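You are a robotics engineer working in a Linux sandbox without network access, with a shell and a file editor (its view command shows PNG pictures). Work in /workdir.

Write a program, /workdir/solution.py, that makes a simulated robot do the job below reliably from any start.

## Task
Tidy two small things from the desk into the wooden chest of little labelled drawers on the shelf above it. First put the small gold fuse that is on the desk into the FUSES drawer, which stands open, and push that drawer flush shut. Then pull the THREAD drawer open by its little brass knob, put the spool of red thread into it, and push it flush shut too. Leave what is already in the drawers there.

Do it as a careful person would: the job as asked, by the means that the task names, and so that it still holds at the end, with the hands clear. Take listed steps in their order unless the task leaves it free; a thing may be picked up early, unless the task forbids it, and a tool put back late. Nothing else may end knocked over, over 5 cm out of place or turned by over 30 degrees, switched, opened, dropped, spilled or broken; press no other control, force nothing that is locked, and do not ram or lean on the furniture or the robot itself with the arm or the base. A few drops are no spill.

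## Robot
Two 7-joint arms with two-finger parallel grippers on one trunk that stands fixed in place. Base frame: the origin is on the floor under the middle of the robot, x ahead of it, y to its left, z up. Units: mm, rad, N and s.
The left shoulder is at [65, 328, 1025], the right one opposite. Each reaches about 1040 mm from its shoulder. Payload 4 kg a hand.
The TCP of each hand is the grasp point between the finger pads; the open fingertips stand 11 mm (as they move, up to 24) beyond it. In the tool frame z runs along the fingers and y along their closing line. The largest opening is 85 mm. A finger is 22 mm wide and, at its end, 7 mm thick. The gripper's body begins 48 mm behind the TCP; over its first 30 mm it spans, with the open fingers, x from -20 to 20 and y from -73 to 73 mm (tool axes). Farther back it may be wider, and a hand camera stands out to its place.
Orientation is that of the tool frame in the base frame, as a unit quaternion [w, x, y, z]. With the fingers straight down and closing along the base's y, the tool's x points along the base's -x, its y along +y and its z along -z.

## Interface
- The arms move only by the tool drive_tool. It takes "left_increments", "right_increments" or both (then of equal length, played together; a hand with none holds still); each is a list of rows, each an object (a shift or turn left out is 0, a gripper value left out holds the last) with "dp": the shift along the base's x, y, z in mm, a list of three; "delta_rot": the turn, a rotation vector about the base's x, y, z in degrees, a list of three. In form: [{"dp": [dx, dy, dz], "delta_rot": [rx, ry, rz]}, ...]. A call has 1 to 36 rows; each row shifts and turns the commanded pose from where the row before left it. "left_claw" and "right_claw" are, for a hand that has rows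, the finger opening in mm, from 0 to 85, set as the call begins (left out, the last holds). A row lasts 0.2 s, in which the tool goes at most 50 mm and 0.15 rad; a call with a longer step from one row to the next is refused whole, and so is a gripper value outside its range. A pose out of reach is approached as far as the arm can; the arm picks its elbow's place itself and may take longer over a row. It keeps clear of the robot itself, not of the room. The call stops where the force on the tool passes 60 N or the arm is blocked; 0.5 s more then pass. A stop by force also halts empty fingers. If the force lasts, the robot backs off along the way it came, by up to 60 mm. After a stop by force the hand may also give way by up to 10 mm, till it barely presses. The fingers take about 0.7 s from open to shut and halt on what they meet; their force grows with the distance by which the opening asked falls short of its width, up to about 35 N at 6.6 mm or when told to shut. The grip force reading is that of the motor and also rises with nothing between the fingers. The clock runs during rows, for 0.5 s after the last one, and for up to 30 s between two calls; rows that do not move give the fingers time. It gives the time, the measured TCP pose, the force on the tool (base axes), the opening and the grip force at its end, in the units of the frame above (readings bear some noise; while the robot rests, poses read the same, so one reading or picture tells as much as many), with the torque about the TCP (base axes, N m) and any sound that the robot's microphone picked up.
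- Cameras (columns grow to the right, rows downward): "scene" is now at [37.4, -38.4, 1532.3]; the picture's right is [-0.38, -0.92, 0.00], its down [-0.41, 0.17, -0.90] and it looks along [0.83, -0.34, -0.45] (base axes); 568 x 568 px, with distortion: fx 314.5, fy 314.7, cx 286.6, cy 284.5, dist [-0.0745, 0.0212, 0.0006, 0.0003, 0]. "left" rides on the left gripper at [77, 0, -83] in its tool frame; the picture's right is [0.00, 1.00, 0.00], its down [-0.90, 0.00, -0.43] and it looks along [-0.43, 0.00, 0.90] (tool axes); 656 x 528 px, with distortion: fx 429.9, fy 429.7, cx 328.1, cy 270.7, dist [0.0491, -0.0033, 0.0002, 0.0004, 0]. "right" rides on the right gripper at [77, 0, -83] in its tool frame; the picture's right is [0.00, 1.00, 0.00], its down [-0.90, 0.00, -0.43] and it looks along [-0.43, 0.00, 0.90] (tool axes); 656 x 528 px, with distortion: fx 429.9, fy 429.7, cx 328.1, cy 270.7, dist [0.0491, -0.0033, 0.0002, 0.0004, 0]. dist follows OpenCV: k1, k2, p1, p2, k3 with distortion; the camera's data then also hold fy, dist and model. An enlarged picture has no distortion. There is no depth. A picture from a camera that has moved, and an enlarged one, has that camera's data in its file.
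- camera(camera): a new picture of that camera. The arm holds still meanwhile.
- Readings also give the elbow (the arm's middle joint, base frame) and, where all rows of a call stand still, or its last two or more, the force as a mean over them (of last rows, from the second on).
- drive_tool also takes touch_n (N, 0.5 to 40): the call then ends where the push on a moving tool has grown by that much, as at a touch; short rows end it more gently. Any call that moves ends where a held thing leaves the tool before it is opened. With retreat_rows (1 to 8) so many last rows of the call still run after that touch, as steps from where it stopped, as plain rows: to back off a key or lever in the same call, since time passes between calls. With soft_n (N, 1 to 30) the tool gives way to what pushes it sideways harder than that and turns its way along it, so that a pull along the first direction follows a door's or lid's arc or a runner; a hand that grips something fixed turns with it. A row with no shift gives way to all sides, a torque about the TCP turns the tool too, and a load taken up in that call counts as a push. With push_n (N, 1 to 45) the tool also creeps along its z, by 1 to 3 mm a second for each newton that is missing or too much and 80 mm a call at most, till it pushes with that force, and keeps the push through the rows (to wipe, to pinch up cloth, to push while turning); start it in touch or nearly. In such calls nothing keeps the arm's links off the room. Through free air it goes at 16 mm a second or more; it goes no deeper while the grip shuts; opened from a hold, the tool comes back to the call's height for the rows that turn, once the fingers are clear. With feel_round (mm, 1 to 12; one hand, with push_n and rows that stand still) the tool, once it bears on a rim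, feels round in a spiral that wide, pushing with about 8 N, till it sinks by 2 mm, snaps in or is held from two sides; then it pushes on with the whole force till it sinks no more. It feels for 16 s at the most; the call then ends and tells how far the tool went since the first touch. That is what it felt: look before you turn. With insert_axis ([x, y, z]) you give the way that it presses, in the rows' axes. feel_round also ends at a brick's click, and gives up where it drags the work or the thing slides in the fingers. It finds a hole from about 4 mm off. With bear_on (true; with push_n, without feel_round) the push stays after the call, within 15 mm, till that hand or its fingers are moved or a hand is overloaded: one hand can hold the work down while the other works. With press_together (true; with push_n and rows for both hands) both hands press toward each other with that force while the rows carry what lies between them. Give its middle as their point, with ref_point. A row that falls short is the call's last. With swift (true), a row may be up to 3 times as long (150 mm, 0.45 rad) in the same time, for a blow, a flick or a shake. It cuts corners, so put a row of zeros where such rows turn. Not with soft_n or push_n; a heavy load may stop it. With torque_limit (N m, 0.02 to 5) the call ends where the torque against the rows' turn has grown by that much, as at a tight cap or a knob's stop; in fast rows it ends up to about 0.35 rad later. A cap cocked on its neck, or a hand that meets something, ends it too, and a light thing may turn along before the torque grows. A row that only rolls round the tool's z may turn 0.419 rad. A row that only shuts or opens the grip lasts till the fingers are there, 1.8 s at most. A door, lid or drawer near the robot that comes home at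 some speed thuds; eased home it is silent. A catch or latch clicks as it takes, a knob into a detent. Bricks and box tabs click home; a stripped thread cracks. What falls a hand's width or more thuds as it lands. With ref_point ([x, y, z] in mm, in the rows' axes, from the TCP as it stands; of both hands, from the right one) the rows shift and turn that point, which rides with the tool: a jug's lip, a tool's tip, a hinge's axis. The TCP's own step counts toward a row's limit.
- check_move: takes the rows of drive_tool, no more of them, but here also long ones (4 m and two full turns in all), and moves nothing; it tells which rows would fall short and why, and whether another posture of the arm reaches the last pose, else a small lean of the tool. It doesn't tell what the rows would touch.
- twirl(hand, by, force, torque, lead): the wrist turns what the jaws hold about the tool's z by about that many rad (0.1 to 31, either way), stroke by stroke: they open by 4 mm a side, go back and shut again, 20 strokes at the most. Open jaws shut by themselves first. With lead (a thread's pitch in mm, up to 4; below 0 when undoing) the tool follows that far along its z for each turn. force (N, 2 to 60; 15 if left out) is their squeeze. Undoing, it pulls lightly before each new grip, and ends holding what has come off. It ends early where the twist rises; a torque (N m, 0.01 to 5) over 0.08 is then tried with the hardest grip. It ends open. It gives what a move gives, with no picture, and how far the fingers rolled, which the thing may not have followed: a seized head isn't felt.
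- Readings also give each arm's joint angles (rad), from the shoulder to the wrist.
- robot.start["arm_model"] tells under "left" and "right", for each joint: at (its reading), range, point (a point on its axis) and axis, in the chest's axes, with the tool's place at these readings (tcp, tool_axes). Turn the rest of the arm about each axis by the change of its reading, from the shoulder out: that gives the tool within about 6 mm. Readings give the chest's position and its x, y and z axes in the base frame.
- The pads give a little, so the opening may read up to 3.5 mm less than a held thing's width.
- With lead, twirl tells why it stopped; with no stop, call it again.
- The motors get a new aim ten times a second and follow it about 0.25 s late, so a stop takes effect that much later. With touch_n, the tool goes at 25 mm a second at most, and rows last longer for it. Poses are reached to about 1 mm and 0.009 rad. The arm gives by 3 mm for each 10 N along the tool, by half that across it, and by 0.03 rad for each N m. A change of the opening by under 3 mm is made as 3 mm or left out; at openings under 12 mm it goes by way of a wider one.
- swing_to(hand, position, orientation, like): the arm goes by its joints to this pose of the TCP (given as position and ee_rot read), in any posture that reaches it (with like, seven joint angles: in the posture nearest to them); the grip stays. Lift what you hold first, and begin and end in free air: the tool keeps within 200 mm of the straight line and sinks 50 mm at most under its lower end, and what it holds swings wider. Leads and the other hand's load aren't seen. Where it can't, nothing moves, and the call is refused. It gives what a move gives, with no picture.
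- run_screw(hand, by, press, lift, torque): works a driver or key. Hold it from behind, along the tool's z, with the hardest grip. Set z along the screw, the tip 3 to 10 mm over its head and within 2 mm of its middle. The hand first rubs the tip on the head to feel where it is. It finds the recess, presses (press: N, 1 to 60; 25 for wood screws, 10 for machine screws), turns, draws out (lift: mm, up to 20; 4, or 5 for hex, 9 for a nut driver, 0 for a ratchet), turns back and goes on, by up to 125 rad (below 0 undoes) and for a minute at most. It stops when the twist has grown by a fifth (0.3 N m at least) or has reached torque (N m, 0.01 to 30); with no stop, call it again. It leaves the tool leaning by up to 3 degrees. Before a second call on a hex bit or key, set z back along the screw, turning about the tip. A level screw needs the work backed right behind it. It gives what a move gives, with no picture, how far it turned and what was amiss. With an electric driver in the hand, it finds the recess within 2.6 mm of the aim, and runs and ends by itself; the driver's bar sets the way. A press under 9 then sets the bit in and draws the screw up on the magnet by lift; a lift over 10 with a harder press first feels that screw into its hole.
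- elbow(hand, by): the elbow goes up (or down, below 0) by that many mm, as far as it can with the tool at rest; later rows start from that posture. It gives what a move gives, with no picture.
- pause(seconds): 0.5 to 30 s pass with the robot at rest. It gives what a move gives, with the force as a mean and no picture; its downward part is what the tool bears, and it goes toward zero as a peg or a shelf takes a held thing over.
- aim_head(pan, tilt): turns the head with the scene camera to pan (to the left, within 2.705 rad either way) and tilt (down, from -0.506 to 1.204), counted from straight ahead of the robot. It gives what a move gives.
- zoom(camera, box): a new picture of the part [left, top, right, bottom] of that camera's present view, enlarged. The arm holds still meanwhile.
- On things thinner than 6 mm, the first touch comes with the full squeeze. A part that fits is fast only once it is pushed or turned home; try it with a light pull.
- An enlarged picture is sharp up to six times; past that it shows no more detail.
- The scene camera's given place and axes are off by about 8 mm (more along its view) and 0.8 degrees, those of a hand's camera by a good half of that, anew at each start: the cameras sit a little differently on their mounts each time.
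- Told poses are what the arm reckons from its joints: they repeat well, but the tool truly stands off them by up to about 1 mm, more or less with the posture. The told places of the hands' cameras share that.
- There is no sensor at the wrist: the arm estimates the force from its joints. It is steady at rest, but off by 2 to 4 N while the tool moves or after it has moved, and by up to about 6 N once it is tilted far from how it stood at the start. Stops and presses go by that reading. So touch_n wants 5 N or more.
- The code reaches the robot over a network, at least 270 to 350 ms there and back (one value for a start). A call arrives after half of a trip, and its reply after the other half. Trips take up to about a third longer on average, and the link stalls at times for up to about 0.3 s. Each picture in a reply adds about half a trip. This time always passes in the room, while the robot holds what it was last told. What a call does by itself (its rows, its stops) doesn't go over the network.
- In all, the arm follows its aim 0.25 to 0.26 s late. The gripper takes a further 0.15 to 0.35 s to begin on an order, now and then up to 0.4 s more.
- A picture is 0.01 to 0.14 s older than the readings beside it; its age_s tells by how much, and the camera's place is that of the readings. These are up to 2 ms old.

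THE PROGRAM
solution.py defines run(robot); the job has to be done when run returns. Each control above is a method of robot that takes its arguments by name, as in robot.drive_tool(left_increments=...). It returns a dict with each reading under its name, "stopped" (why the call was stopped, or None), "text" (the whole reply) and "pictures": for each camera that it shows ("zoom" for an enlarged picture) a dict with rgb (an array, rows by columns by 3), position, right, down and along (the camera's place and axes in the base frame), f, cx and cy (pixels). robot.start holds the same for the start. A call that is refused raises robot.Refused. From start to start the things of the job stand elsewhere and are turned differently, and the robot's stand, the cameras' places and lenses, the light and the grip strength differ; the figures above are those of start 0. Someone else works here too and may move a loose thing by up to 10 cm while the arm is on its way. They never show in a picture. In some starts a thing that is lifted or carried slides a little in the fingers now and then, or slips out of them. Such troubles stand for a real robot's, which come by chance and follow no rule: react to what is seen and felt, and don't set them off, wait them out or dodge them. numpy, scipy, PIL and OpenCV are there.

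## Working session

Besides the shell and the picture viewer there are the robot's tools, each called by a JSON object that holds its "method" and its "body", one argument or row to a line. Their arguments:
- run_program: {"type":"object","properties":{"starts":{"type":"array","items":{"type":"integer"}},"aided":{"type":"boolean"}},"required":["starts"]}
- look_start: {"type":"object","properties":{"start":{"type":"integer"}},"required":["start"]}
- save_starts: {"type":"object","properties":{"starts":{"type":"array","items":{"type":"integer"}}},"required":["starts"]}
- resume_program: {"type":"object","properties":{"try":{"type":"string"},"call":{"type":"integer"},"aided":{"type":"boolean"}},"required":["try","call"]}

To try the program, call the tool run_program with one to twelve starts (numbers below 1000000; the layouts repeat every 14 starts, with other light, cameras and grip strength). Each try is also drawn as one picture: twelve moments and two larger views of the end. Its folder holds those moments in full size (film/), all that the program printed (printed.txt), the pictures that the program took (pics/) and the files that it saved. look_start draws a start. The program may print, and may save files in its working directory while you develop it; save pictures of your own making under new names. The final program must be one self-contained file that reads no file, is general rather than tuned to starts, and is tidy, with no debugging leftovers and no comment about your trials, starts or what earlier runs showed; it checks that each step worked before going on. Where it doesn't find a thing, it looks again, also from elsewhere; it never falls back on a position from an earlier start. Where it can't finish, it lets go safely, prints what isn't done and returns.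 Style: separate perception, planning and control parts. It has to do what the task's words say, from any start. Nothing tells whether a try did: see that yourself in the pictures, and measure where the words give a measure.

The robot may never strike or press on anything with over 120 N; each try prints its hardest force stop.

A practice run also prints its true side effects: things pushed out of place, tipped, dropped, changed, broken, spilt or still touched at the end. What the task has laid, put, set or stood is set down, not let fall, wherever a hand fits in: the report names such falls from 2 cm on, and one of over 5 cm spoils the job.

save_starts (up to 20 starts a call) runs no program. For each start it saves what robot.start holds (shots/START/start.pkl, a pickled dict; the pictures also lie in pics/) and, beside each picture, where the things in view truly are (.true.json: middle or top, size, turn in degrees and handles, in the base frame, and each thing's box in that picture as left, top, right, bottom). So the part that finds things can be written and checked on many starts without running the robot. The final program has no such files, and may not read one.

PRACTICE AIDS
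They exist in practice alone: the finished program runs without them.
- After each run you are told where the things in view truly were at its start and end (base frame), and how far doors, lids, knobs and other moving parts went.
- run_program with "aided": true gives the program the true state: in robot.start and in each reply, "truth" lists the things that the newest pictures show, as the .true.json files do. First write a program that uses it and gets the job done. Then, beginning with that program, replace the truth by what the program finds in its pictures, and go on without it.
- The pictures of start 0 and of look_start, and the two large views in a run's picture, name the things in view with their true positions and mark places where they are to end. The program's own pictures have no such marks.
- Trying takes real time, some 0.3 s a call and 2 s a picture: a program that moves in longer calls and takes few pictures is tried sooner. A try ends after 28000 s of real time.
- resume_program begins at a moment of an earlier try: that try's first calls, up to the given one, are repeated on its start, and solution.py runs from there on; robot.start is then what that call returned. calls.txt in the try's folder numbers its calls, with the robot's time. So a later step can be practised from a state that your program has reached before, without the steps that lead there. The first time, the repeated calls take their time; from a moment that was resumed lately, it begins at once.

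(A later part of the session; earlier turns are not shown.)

{"method": "run_program", "body": {
  "starts": [9,23,18,20,15,24],
  "aided": true
}}

```text
start 9: the program ran to its end; ended at 109 s after 47 calls; force stops 0; side effects: none; picture: runs/006_start9/film.png
truly, at the start (base frame, mm): plug fuse middle [641.0, 100.0, 774.0], turned -98.0 degrees; fuses drawer middle [894.0, 44.0, 1261.0], slid to 110.0 (shut 0.0, open 115.0); thread drawer middle [1004.0, -61.0, 1261.0], slid to 0.0 (shut 0.0, open 115.0); thread spool middle [611.0, 17.0, 782.0], turned 112.0 degrees; brooch middle [580.0, -240.0, 766.0], turned -90.0 degrees; rechargeable battery middle [580.0, -463.0, 766.0], turned -90.0 degrees; pill cup middle [600.0, 470.0, 780.0], turned -90.0 degrees
truly, at the end (base frame, mm): plug fuse middle [643.0, 98.0, 774.0], turned -99.0 degrees; fuses drawer middle [894.0, 44.0, 1261.0], slid to 110.0 (shut 0.0, open 115.0); thread drawer middle [1004.0, -61.0, 1261.0], slid to 0.0 (shut 0.0, open 115.0); thread spool middle [613.0, 15.0, 782.0], turned 118.0 degrees; right hearing aid middle [596.0, 121.0, 765.0], turned -90.0 degrees; hearing aid dryer dry key middle [763.0, 116.0, 791.0], slid to -0.0 (shut 0.0, open 4.0); left hearing aid middle [596.0, 201.0, 765.0], turned -90.0 degrees; hearing aid dryer lid middle [835.0, 140.0, 821.0], turned to -0.0 degrees (shut 0.0, open 105.0); hearing aid dryer middle [813.0, 140.0, 787.0], turned -90.0 degrees; reading glasses middle [580.0, -100.0, 769.0], turned -90.0 degrees; ultrasonic cleaner lid middle [848.0, -130.0, 862.0], turned to -0.0 degrees (shut 0.0, open 105.0); ultrasonic cleaner clean key middle [758.0, -176.0, 793.0], slid to -0.0 (shut 0.0, open 4.0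); dose key middle [810.0, 400.0, 903.0], slid to -0.0 (shut 0.0, open 4.0); ultrasonic cleaner middle [823.0, -130.0, 807.0], turned -90.0 degrees; pill dispenser middle [830.0, 400.0, 830.0], turned -90.0 degrees; desk left top drawer middle [684.0, 325.0, 630.0], slid to 0.0 (shut 0.0, open 368.0)
truly, parts that move: fuses drawer slides from 0 (shut) to 115 (open) mm: 110 at the start, 110 to 110 on the way, 110 at the end; thread drawer slides from 0 (shut) to 115 (open) mm: 0 at the start, 0 to 0 on the way, 0 at the end; hearing aid dryer dry key slides from 0 (shut) to 4 (open) mm: -0 at the start, -0 to -0 on the way, -0 at the end; hearing aid dryer lid turns from 0 (shut) to 105 (open) degrees: -0 at the start, -0 to -0 on the way, -0 at the end; dose key slides from 0 (shut) to 4 (open) mm: -0 at the start, -0 to -0 on the way, -0 at the end; ultrasonic cleaner lid turns from 0 (shut) to 105 (open) degrees: -0 at the start, -0 to -0 on the way, -0 at the end; ultrasonic cleaner clean key slides from 0 (shut) to 4 (open) mm: -0 at the start, -0 to -0 on the way, -0 at the end; desk left top drawer slides from 0 (shut) to 368 (open) mm: 0 at the start, 0 to 0 on the way, 0 at the end
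ik [-0.01 -0.37 -0.    1.98 -0.01  0.92  0.01] 0.02
plug fuse [641. 100. 774.] 0
plug f 19.9 z 796 inhand [-10.   0.  23.] tilt 1 op 21.6 24.3   
plug f 22.1 z 895 inhand [-9.  1. 23.] tilt 1 op 21.6 25.2   
plug f 25.0 z 1044 inhand [-11.   0.  24.] tilt 1 op 21.2 25.2   
plug f 28.8 z 1351 inhand [-13.   1.  26.] tilt 0 op 21.2 24.5   
plug f 30.5 z 1350 inhand [-14.   1.  26.] tilt 0 op 21.2 25.0   
plug f 32.1 z 1350 inhand [-13.   0.  26.] tilt 1 op 21.2 24.9   
plug f 35.5 z 996 inhand [-13.   0.  26.] tilt 0 op 21.2 24.7   
plug f 37.6 z 826 inhand [-13.   1.  26.] tilt 0 op 21.2 24.5   
plug f 41.2 z 799 inhand [-11.   1.  25.] tilt 0 op 44.4 0.0   
thread spool [611.  17. 782.] 0
thread 51.0 z 804 inhand [-8.  1. 24.] tilt 0 op 29.2 25.0   
thread 53.3 z 904 inhand [-8.  1. 23.] tilt 1 op 29.2 24.7   
thread 56.0 z 1052 inhand [-9.  1. 23.] tilt 1 op 29.2 24.8   
thread 59.8 z 1352 inhand [-9.  1. 23.] tilt 1 op 29.2 25.2   
thread 61.5 z 1350 inhand [-53.  39. -32.] tilt 1 op 29.2 24.7   
thread 63.1 z 1349 inhand [-9.  0. 22.] tilt 1 op 28.8 24.8   
thread 66.6 z 1004 inhand [-8.  1. 23.] tilt 0 op 28.8 24.4   
thread 68.8 z 834 inhand [-8.  1. 23.] tilt 1 op 28.8 24.7   
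thread 72.5 z 806 inhand [-10.   1.  25.] tilt 0 op 44.4 0.1   
plug fuse [642.  99. 774.] 0
plug f 84.2 z 796 inhand [-9.  1. 23.] tilt 1 op 21.6 24.9   
plug f 86.5 z 895 inhand [-12.   0.  25.] tilt 0 op 21.2 24.6   
plug f 88.6 z 1046 inhand [-13.   1.  26.] tilt 0 op 21.2 24.9   
plug f 91.8 z 1349 inhand [-13.   0.  26.] tilt 0 op 21.2 24.7   
plug f 94.2 z 1352 inhand [-13.   1.  26.] tilt 0 op 21.2 24.6   
plug f 96.5 z 1349 inhand [-13.   1.  26.] tilt 0 op 21.2 24.9   
plug f 100.1 z 995 inhand [-13.   1.  26.] tilt 0 op 21.2 24.9   
plug f 102.3 z 826 inhand [-13.   1.  27.] tilt 1 op 21.2 24.8   
plug f 106.4 z 801 inhand [-13.   1.  26.] tilt 0 op 44.4 0.1

start 23: the program ran to its end; ended at 103 s after 47 calls; force stops 0; side effects: none; picture: runs/006_start23/film.png
truly, at the start (base frame, mm): plug fuse middle [641.0, 100.0, 774.0], turned -98.0 degrees; fuses drawer middle [894.0, 44.0, 1261.0], slid to 110.0 (shut 0.0, open 115.0); thread drawer middle [1004.0, -61.0, 1261.0], slid to 0.0 (shut 0.0, open 115.0); thread spool middle [611.0, 17.0, 782.0], turned 112.0 degrees; brooch middle [580.0, -240.0, 766.0], turned -90.0 degrees; rechargeable battery middle [580.0, -463.0, 766.0], turned -90.0 degrees; pill cup middle [600.0, 470.0, 780.0], turned -90.0 degrees
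truly, at the end (base frame, mm): plug fuse middle [639.0, 101.0, 774.0], turned -98.0 degrees; fuses drawer middle [894.0, 44.0, 1261.0], slid to 110.0 (shut 0.0, open 115.0); thread drawer middle [1004.0, -61.0, 1261.0], slid to 0.0 (shut 0.0, open 115.0); thread spool middle [611.0, 17.0, 782.0], turned 117.0 degrees; right hearing aid middle [596.0, 121.0, 765.0], turned -90.0 degrees; hearing aid dryer dry key middle [763.0, 116.0, 791.0], slid to -0.0 (shut 0.0, open 4.0); left hearing aid middle [596.0, 201.0, 765.0], turned -90.0 degrees; hearing aid dryer lid middle [835.0, 140.0, 821.0], turned to -0.0 degrees (shut 0.0, open 105.0); hearing aid dryer middle [813.0, 140.0, 787.0], turned -90.0 degrees; reading glasses middle [580.0, -100.0, 769.0], turned -90.0 degrees; ultrasonic cleaner lid middle [848.0, -130.0, 862.0], turned to -0.0 degrees (shut 0.0, open 105.0); ultrasonic cleaner clean key middle [758.0, -176.0, 793.0], slid to -0.0 (shut 0.0, open 4.0); dose key middle [810.0, 400.0, 903.0], slid to -0.0 (shut 0.0, open 4.0); ultrasonic cleaner middle [823.0, -130.0, 807.0], turned -90.0 degrees; pill dispenser middle [830.0, 400.0, 830.0], turned -90.0 degrees; desk left top drawer middle [684.0, 325.0, 630.0], slid to 0.0 (shut 0.0, open 368.0)
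truly, parts that move: fuses drawer slides from 0 (shut) to 115 (open) mm: 110 at the start, 110 to 110 on the way, 110 at the end; thread drawer slides from 0 (shut) to 115 (open) mm: 0 at the start, 0 to 0 on the way, 0 at the end; hearing aid dryer dry key slides from 0 (shut) to 4 (open) mm: -0 at the start, -0 to -0 on the way, -0 at the end; hearing aid dryer lid turns from 0 (shut) to 105 (open) degrees: -0 at the start, -0 to -0 on the way, -0 at the end; dose key slides from 0 (shut) to 4 (open) mm: -0 at the start, -0 to -0 on the way, -0 at the end; ultrasonic cleaner lid turns from 0 (shut) to 105 (open) degrees: -0 at the start, -0 to -0 on the way, -0 at the end; ultrasonic cleaner clean key slides from 0 (shut) to 4 (open) mm: -0 at the start, -0 to -0 on the way, -0 at the end; desk left top drawer slides from 0 (shut) to 368 (open) mm: 0 at the start, 0 to 0 on the way, 0 at the end
ik [-0.01 -0.37 -0.    1.98 -0.01  0.92  0.01] 0.02
plug fuse [641. 100. 774.] 0
plug f 19.2 z 796 inhand [-9. -1. 22.] tilt 0 op 27.4 34.9   
plug f 21.4 z 896 inhand [-9. -1. 23.] tilt 0 op 27.4 35.2   
plug f 23.4 z 1046 inhand [-9. -0. 23.] tilt 0 op 27.4 34.8   
plug f 26.6 z 1350 inhand [-9. -0. 23.] tilt 0 op 27.4 34.8   
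plug f 28.1 z 1350 inhand [-9. -0. 24.] tilt 0 op 27.4 34.8   
plug f 29.8 z 1350 inhand [-9. -0. 23.] tilt 0 op 27.4 34.5   
plug f 33.1 z 996 inhand [-9. -1. 23.] tilt 0 op 27.4 35.4   
plug f 35.1 z 826 inhand [-9. -1. 23.] tilt 0 op 27.4 34.5   
plug f 38.5 z 799 inhand [-14.   0.  22.] tilt 0 op 43.9 0.1   
thread spool [611.  17. 782.] 0
thread 48.1 z 804 inhand [-10.  -0.  22.] tilt 0 op 29.2 34.9   
thread 50.3 z 904 inhand [-10.  -1.  22.] tilt 0 op 29.2 34.5   
thread 52.2 z 1054 inhand [-10.  -1.  23.] tilt 1 op 29.2 34.6   
thread 55.2 z 1349 inhand [-8. -0. 23.] tilt 1 op 29.2 34.3   
thread 56.6 z 1350 inhand [-9. -0. 23.] tilt 1 op 29.2 34.7   
thread 58.2 z 1349 inhand [-9. -1. 23.] tilt 1 op 29.2 34.8   
thread 61.6 z 1004 inhand [-9. -1. 23.] tilt 0 op 29.2 34.0   
thread 63.6 z 833 inhand [-10.  -0.  22.] tilt 0 op 29.2 34.6   
thread 67.1 z 807 inhand [-12.  -1.  24.] tilt 0 op 43.6 0.1   
plug fuse [638. 101. 774.] 0
plug f 77.8 z 796 inhand [-9. -1. 24.] tilt 1 op 27.4 34.6   
plug f 80.2 z 895 inhand [-9. -0. 24.] tilt 1 op 27.4 34.7   
plug f 82.2 z 1045 inhand [-9. -0. 24.] tilt 1 op 27.4 34.5   
plug f 85.2 z 1349 inhand [-7. -0. 26.] tilt 1 op 27.4 35.2   
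plug f 87.4 z 1352 inhand [-8. -1. 26.] tilt 1 op 27.4 34.8   
plug f 89.6 z 1349 inhand [-8. -1. 25.] tilt 1 op 27.4 35.2   
plug f 93.8 z 996 inhand [-8. -0. 24.] tilt 1 op 27.4 34.2   
plug f 96.0 z 826 inhand [-9. -1. 24.] tilt 1 op 27.4 34.4   
plug f 99.7 z 799 inhand [-11.  -1.  25.] tilt 0 op 44.3 0.0

start 18: the program ran to its end; ended at 116 s after 47 calls; force stops 0; side effects: none; picture: runs/006_start18/film.png
truly, at the start (base frame, mm): plug fuse middle [575.0, 494.0, 774.0], turned 111.0 degrees; fuses drawer middle [894.0, 244.0, 1261.0], slid to 110.0 (shut 0.0, open 115.0); thread drawer middle [1004.0, 139.0, 1261.0], slid to 0.0 (shut 0.0, open 115.0); thread spool middle [672.0, 289.0, 782.0], turned 169.0 degrees; rechargeable battery middle [580.0, -353.0, 766.0], turned -90.0 degrees; rechargeable battery middle [580.0, -308.0, 766.0], turned -90.0 degrees; rechargeable battery middle [580.0, -263.0, 766.0], turned -90.0 degrees; right hearing aid middle [596.0, 321.0, 765.0], turned -90.0 degrees; left hearing aid middle [596.0, 401.0, 765.0], turned -90.0 degrees; shopping list middle [580.0, -480.0, 761.0], its own corners [[506.0, -436.0, 760.0], [515.0, -536.0, 761.0], [654.0, -524.0, 760.0], [645.0, -424.0, 760.0]], 100% lying open
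truly, at the end (base frame, mm): plug fuse middle [576.0, 492.0, 774.0], turned 118.0 degrees; fuses drawer middle [894.0, 244.0, 1261.0], slid to 110.0 (shut 0.0, open 115.0); thread drawer middle [1004.0, 139.0, 1261.0], slid to 0.0 (shut 0.0, open 115.0); thread spool middle [672.0, 289.0, 782.0], turned 171.0 degrees; left hearing aid middle [596.0, 401.0, 765.0], turned -90.0 degrees; right hearing aid middle [596.0, 321.0, 765.0], turned -90.0 degrees; pill cup middle [600.0, 670.0, 780.0], turned -90.0 degrees; hearing aid dryer dry key middle [763.0, 316.0, 791.0], slid to -0.0 (shut 0.0, open 4.0); pill dispenser middle [830.0, 600.0, 830.0], turned -90.0 degrees; hearing aid dryer lid middle [835.0, 340.0, 821.0], turned to -0.0 degrees (shut 0.0, open 105.0); hearing aid dryer middle [813.0, 340.0, 787.0], turned -90.0 degrees; desk left top drawer middle [684.0, 525.0, 630.0], slid to 0.0 (shut 0.0, open 368.0); rechargeable battery middle [580.0, -353.0, 766.0], turned -90.0 degrees; rechargeable battery middle [580.0, -308.0, 766.0], turned -90.0 degrees; plant mister middle [712.0, 876.0, 908.0], turned 70.0 degrees; rechargeable battery middle [580.0, -263.0, 766.0], turned -90.0 degrees
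truly, parts that move: fuses drawer slides from 0 (shut) to 115 (open) mm: 110 at the start, 110 to 110 on the way, 110 at the end; thread drawer slides from 0 (shut) to 115 (open) mm: 0 at the start, 0 to 0 on the way, 0 at the end; hearing aid dryer dry key slides from 0 (shut) to 4 (open) mm: -0 at the start, -0 to -0 on the way, -0 at the end; desk left top drawer slides from 0 (shut) to 368 (open) mm: 0 at the start, 0 to 0 on the way, 0 at the end; hearing aid dryer lid turns from 0 (shut) to 105 (open) degrees: -0 at the start, -0 to -0 on the way, -0 at the end; desk left middle drawer slides from 0 (shut) to 368 (open) mm: 0 at the start, 0 to 0 on the way, 0 at the end; beads drawer slides from 0 (shut) to 115 (open) mm: 0 at the start, 0 to 0 on the way, 0 at the end; magnets drawer slides from 0 (shut) to 115 (open) mm: 0 at the start, 0 to 0 on the way, 0 at the end
ik [-0.01 -0.37 -0.    1.98 -0.01  0.92  0.01] 0.02
plug fuse [575. 494. 774.] 0
plug f 19.9 z 797 inhand [-11.   1.  23.] tilt 0 op 22.1 43.0   
plug f 22.1 z 895 inhand [-11.   0.  23.] tilt 1 op 22.1 42.7   
plug f 25.6 z 1045 inhand [-10.   1.  23.] tilt 0 op 22.1 42.6   
plug f 29.6 z 1350 inhand [-10.  -0.  23.] tilt 0 op 22.1 42.7   
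plug f 31.4 z 1350 inhand [-10.  -0.  24.] tilt 0 op 22.1 42.6   
plug f 33.2 z 1350 inhand [-9. -0. 24.] tilt 0 op 22.1 42.6   
plug f 37.8 z 995 inhand [-10.   0.  23.] tilt 0 op 22.1 42.4   
plug f 39.9 z 825 inhand [-9.  1. 23.] tilt 0 op 22.1 42.8   
plug f 43.4 z 799 inhand [-11.   2.  25.] tilt 0 op 44.5 0.1   
thread spool [672. 289. 782.] 0
thread 54.0 z 804 inhand [-10.   0.  23.] tilt 0 op 29.6 43.0   
thread 56.4 z 903 inhand [-10.   0.  23.] tilt 0 op 29.6 42.2   
thread 58.9 z 1054 inhand [-10.  -0.  24.] tilt 0 op 29.6 42.7   
thread 61.8 z 1349 inhand [-232.  -47.  218.] tilt 0 op 29.6 42.9   
thread 64.0 z 1351 inhand [-287.  -42.  156.] tilt 0 op 29.6 43.0   
thread 65.5 z 1349 inhand [-234.  -48.  216.] tilt 0 op 29.6 42.8   
thread 69.3 z 1004 inhand [-10.   0.  23.] tilt 0 op 29.6 43.0   
thread 71.5 z 833 inhand [-9.  1. 23.] tilt 0 op 29.6 43.0   
thread 75.8 z 807 inhand [-12.   0.  24.] tilt 0 op 43.9 0.0   
plug fuse [577. 492. 774.] 0
plug f 88.5 z 796 inhand [-10.   1.  22.] tilt 0 op 22.1 42.7   
plug f 90.8 z 895 inhand [-10.   0.  22.] tilt 0 op 22.1 42.7   
plug f 93.8 z 1045 inhand [-11.  -0.  22.] tilt 0 op 22.1 42.4   
plug f 97.8 z 1350 inhand [-11.  -1.  22.] tilt 1 op 22.1 42.8   
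plug f 99.2 z 1352 inhand [-10.   0.  23.] tilt 0 op 22.1 43.0   
plug f 101.5 z 1349 inhand [-11.   0.  22.] tilt 0 op 22.1 42.0   
plug f 106.0 z 995 inhand [-11.   0.  21.] tilt 1 op 22.1 42.7   
plug f 108.8 z 826 inhand [-11.   1.  21.] tilt 1 op 21.8 42.8   
plug f 113.1 z 799 inhand [-12.  -1.  24.] tilt 0 op 44.5 0.0

start 20: the program crashed; ended at 0 s after 0 calls; force stops 0; side effects: none; picture: runs/006_start20/film.png
truly, at the start (base frame, mm): plug fuse middle [769.0, -220.0, 774.0], turned -30.0 degrees; thread drawer middle [737.0, -753.0, 1261.0], slid to 0.0 (shut 0.0, open 115.0); thread spool middle [503.0, -459.0, 782.0], turned -33.0 degrees; reading glasses middle [410.0, -481.0, 769.0], turned -135.0 degrees; right hearing aid middle [577.0, -336.0, 765.0], turned -135.0 degrees; brooch middle [311.0, -580.0, 766.0], turned -135.0 degrees
truly, at the end (base frame, mm): plug fuse middle [769.0, -220.0, 774.0], turned -30.0 degrees; thread drawer middle [737.0, -753.0, 1261.0], slid to 0.0 (shut 0.0, open 115.0); thread spool middle [503.0, -459.0, 782.0], turned -33.0 degrees; reading glasses middle [410.0, -481.0, 769.0], turned -135.0 degrees; right hearing aid middle [577.0, -336.0, 765.0], turned -135.0 degrees; brooch middle [311.0, -580.0, 766.0], turned -135.0 degrees
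truly, parts that move: thread drawer slides from 0 (shut) to 115 (open) mm: 0 at the start, 0 to 0 on the way, 0 at the end
Traceback (most recent call last):
  File "solution.py", line 81, in run
    t=T['fuses drawer']; a=unit(t['axis']); o=np.array(t['handles'][0])-a*t['now']; o[2]=0
      ~^^^^^^^^^^^^^^^^
KeyError: 'fuses drawer'

start 15: the program ran to its end; ended at 114 s after 47 calls; force stops 0; side effects: none; picture: runs/006_start15/film.png
truly, at the start (base frame, mm): plug fuse middle [548.0, 547.0, 774.0], turned -142.0 degrees; fuses drawer middle [894.0, 244.0, 1261.0], slid to 110.0 (shut 0.0, open 115.0); thread drawer middle [1004.0, 139.0, 1261.0], slid to 0.0 (shut 0.0, open 115.0); thread spool middle [641.0, 221.0, 782.0], turned 42.0 degrees; rechargeable battery middle [580.0, -353.0, 766.0], turned -90.0 degrees; rechargeable battery middle [580.0, -308.0, 766.0], turned -90.0 degrees; rechargeable battery middle [580.0, -263.0, 766.0], turned -90.0 degrees; right hearing aid middle [596.0, 321.0, 765.0], turned -90.0 degrees; left hearing aid middle [596.0, 401.0, 765.0], turned -90.0 degrees; shopping list middle [580.0, -480.0, 761.0], its own corners [[506.0, -436.0, 760.0], [515.0, -536.0, 761.0], [654.0, -524.0, 760.0], [645.0, -424.0, 760.0]], 100% lying open
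truly, at the end (base frame, mm): plug fuse middle [546.0, 548.0, 774.0], turned -132.0 degrees; fuses drawer middle [894.0, 244.0, 1261.0], slid to 110.0 (shut 0.0, open 115.0); thread drawer middle [1004.0, 139.0, 1261.0], slid to 0.0 (shut 0.0, open 115.0); thread spool middle [642.0, 220.0, 782.0], turned 35.0 degrees; pill cup middle [600.0, 670.0, 780.0], turned -90.0 degrees; left hearing aid middle [596.0, 401.0, 765.0], turned -90.0 degrees; dose key middle [810.0, 600.0, 903.0], slid to -0.0 (shut 0.0, open 4.0); right hearing aid middle [596.0, 321.0, 765.0], turned -90.0 degrees; pill dispenser middle [830.0, 600.0, 830.0], turned -90.0 degrees; desk left top drawer middle [684.0, 525.0, 630.0], slid to 0.0 (shut 0.0, open 368.0); plant mister middle [712.0, 876.0, 908.0], turned 70.0 degrees; plant mister trigger middle [743.0, 864.0, 964.0], turned to -0.0 degrees (shut 0.0, open 24.0); hearing aid dryer lid middle [835.0, 340.0, 821.0], turned to -0.0 degrees (shut 0.0, open 105.0); hearing aid dryer middle [813.0, 340.0, 787.0], turned -90.0 degrees; rechargeable battery middle [580.0, -353.0, 766.0], turned -90.0 degrees; rechargeable battery middle [580.0, -308.0, 766.0], turned -90.0 degrees
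truly, parts that move: fuses drawer slides from 0 (shut) to 115 (open) mm: 110 at the start, 110 to 110 on the way, 110 at the end; thread drawer slides from 0 (shut) to 115 (open) mm: 0 at the start, 0 to 0 on the way, 0 at the end; dose key slides from 0 (shut) to 4 (open) mm: -0 at the start, -0 to -0 on the way, -0 at the end; desk left top drawer slides from 0 (shut) to 368 (open) mm: 0 at the start, 0 to 0 on the way, 0 at the end; hearing aid dryer dry key slides from 0 (shut) to 4 (open) mm: -0 at the start, -0 to -0 on the way, -0 at the end; hearing aid dryer lid turns from 0 (shut) to 105 (open) degrees: -0 at the start, -0 to -0 on the way, -0 at the end; desk left middle drawer slides from 0 (shut) to 368 (open) mm: 0 at the start, 0 to 0 on the way, 0 at the end; beads drawer slides from 0 (shut) to 115 (open) mm: 0 at the start, 0 to 0 on the way, 0 at the end
ik [-0.01 -0.37 -0.    1.98 -0.01  0.92  0.01] 0.02
plug fuse [548. 547. 774.] 0
plug f 21.0 z 797 inhand [-11.  -0.  22.] tilt 0 op 22.1 35.9   
plug f 23.2 z 895 inhand [-10.  -0.  23.] tilt 0 op 22.1 35.5   
plug f 26.1 z 1045 inhand [-11.  -0.  22.] tilt 0 op 22.1 36.0   
plug f 31.2 z 1350 inhand [-11.  -0.  22.] tilt 0 op 22.1 36.2   
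plug f 33.9 z 1351 inhand [-11.  -0.  21.] tilt 1 op 21.6 35.9   
plug f 35.1 z 1350 inhand [-11.  -0.  22.] tilt 1 op 21.6 35.4   
plug f 39.1 z 995 inhand [-11.  -0.  23.] tilt 0 op 21.6 36.2   
plug f 41.3 z 825 inhand [-11.   0.  22.] tilt 1 op 21.6 35.8   
plug f 44.8 z 799 inhand [-13.  -1.  24.] tilt 0 op 44.4 0.2   
thread spool [641. 221. 782.] 0
thread 56.0 z 804 inhand [-10.   0.  23.] tilt 0 op 30.0 35.3   
thread 58.5 z 903 inhand [-10.   0.  23.] tilt 1 op 29.5 36.1   
thread 60.5 z 1054 inhand [-10.  -0.  23.] tilt 1 op 29.5 35.3   
thread 64.1 z 1348 inhand [-248.   25.  198.] tilt 1 op 29.5 35.8   
thread 66.3 z 1351 inhand [-10.   1.  22.] tilt 1 op 29.5 35.8   
thread 68.0 z 1350 inhand [ 41. -14.  81.] tilt 1 op 29.5 35.9   
thread 72.0 z 1005 inhand [-9.  0. 23.] tilt 1 op 29.5 35.7   
thread 74.0 z 832 inhand [-10.   0.  23.] tilt 1 op 29.5 35.7   
thread 78.2 z 807 inhand [-11.  -1.  26.] tilt 0 op 43.9 0.2   
plug fuse [547. 548. 774.] 0
plug f 89.7 z 796 inhand [-11.   0.  22.] tilt 1 op 21.6 35.7   
plug f 92.0 z 896 inhand [-10.   0.  22.] tilt 1 op 21.6 36.1   
plug f 94.6 z 1045 inhand [-11.   0.  23.] tilt 1 op 21.6 35.9   
plug f 98.6 z 1351 inhand [-10.  -0.  22.] tilt 1 op 21.6 35.4   
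plug f 100.7 z 1351 inhand [-11.  -0.  22.] tilt 1 op 21.6 35.3   
plug f 102.1 z 1350 inhand [-10.  -0.  22.] tilt 1 op 21.6 36.4   
plug f 106.3 z 996 inhand [-10.  -0.  22.] tilt 1 op 21.6 35.9   
plug f 108.4 z 826 inhand [-11.  -0.  22.] tilt 0 op 21.6 35.6   
plug f 111.8 z 799 inhand [-13.  -0.  24.] tilt 0 op 44.4 0.0

start 24: the program ran to its end; ended at 104 s after 47 calls; force stops 0; side effects: none; picture: runs/006_start24/film.png
truly, at the start (base frame, mm): plug fuse middle [671.0, 37.0, 774.0], turned -146.0 degrees; fuses drawer middle [894.0, -56.0, 1261.0], slid to 110.0 (shut 0.0, open 115.0); thread drawer middle [1004.0, -161.0, 1261.0], slid to 0.0 (shut 0.0, open 115.0); thread spool middle [657.0, -95.0, 782.0], turned 131.0 degrees; pill cup middle [600.0, 370.0, 780.0], turned -90.0 degrees; brooch middle [580.0, -340.0, 766.0], turned -90.0 degrees; reading glasses middle [580.0, -200.0, 769.0], turned -90.0 degrees
truly, at the end (base frame, mm): plug fuse middle [673.0, 34.0, 774.0], turned -142.0 degrees; fuses drawer middle [894.0, -56.0, 1261.0], slid to 110.0 (shut 0.0, open 115.0); thread drawer middle [1004.0, -161.0, 1261.0], slid to 0.0 (shut 0.0, open 115.0); thread spool middle [658.0, -96.0, 782.0], turned 133.0 degrees; hearing aid dryer dry key middle [763.0, 16.0, 791.0], slid to -0.0 (shut 0.0, open 4.0); right hearing aid middle [596.0, 21.0, 765.0], turned -90.0 degrees; left hearing aid middle [596.0, 101.0, 765.0], turned -90.0 degrees; hearing aid dryer lid middle [835.0, 40.0, 821.0], turned to -0.0 degrees (shut 0.0, open 105.0); hearing aid dryer middle [813.0, 40.0, 787.0], turned -90.0 degrees; reading glasses middle [580.0, -200.0, 769.0], turned -90.0 degrees; dose key middle [810.0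, 300.0, 903.0], slid to -0.0 (shut 0.0, open 4.0); pill dispenser middle [830.0, 300.0, 830.0], turned -90.0 degrees; ultrasonic cleaner middle [823.0, -230.0, 807.0], turned -90.0 degrees; desk left top drawer middle [684.0, 225.0, 630.0], slid to 0.0 (shut 0.0, open 368.0); hearing aid dryer cord middle [1007.0, 27.0, 781.0]; pill cup middle [600.0, 370.0, 780.0], turned -90.0 degrees
truly, parts that move: fuses drawer slides from 0 (shut) to 115 (open) mm: 110 at the start, 110 to 110 on the way, 110 at the end; thread drawer slides from 0 (shut) to 115 (open) mm: 0 at the start, 0 to 0 on the way, 0 at the end; hearing aid dryer lid turns from 0 (shut) to 105 (open) degrees: -0 at the start, -0 to -0 on the way, -0 at the end; ultrasonic cleaner lid turns from 0 (shut) to 105 (open) degrees: -0 at the start, -0 to -0 on the way, -0 at the end; dose key slides from 0 (shut) to 4 (open) mm: -0 at the start, -0 to -0 on the way, -0 at the end; ultrasonic cleaner clean key slides from 0 (shut) to 4 (open) mm: -0 at the start, -0 to -0 on the way, -0 at the end; desk left top drawer slides from 0 (shut) to 368 (open) mm: 0 at the start, 0 to 0 on the way, 0 at the end; hearing aid dryer dry key slides from 0 (shut) to 4 (open) mm: -0 at the start, -0 to -0 on the way, -0 at the end
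ik [-0.01 -0.37 -0.    1.98 -0.01  0.92  0.01] 0.02
plug fuse [671.  37. 774.] 0
plug f 19.4 z 796 inhand [-10.   1.  22.] tilt 0 op 21.6 28.0   
plug f 21.6 z 896 inhand [-10.   1.  22.] tilt 0 op 21.6 27.4   
plug f 23.7 z 1045 inhand [-10.   0.  23.] tilt 0 op 21.6 28.1   
plug f 26.8 z 1349 inhand [-10.   1.  22.] tilt 0 op 21.6 27.3   
plug f 28.3 z 1351 inhand [-10.   1.  23.] tilt 0 op 21.6 27.8   
plug f 29.9 z 1348 inhand [-9.  0. 22.] tilt 0 op 21.6 27.9   
plug f 33.4 z 996 inhand [-10.   1.  22.] tilt 0 op 21.6 27.7   
plug f 35.5 z 825 inhand [-10.   1.  23.] tilt 0 op 21.6 27.9   
plug f 39.0 z 798 inhand [-12.   1.  22.] tilt 0 op 44.3 0.0   
thread spool [657. -95. 782.] 0
thread 49.7 z 804 inhand [-10.   1.  22.] tilt 0 op 28.8 27.6   
thread 51.9 z 904 inhand [-10.   1.  22.] tilt 1 op 28.8 27.7   
thread 54.1 z 1053 inhand [-10.   0.  23.] tilt 0 op 28.8 27.5   
thread 57.2 z 1350 inhand [-10.   1.  23.] tilt 1 op 28.8 27.8   
thread 58.8 z 1350 inhand [-58. -29. -35.] tilt 1 op 28.8 28.1   
thread 60.2 z 1349 inhand [-10.  -1.  21.] tilt 1 op 28.8 27.6   
thread 63.6 z 1004 inhand [-10.   1.  23.] tilt 0 op 28.8 27.5   
thread 65.8 z 834 inhand [-10.   1.  22.] tilt 0 op 28.8 27.3   
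thread 69.4 z 807 inhand [-12.   1.  24.] tilt 0 op 44.3 0.0   
plug fuse [670.  35. 774.] 0
plug f 80.0 z 796 inhand [-10.   1.  23.] tilt 0 op 21.6 27.9   
plug f 83.1 z 894 inhand [-9.  1. 23.] tilt 1 op 21.6 27.5   
plug f 85.3 z 1046 inhand [-10.   1.  23.] tilt 0 op 21.6 28.3   
plug f 88.3 z 1350 inhand [-10.   1.  24.] tilt 0 op 21.6 27.9   
plug f 90.4 z 1351 inhand [-9.  0. 23.] tilt 0 op 21.6 27.7   
plug f 91.9 z 1348 inhand [-9.  1. 23.] tilt 1 op 21.6 27.8   
plug f 96.1 z 997 inhand [-10.   1.  23.] tilt 1 op 21.6 27.7   
plug f 98.4 z 825 inhand [-10.   1.  23.] tilt 0 op 21.6 27.7   
plug f 102.0 z 799 inhand [-11.   2.  27.] tilt 0 op 44.3 0.0
```

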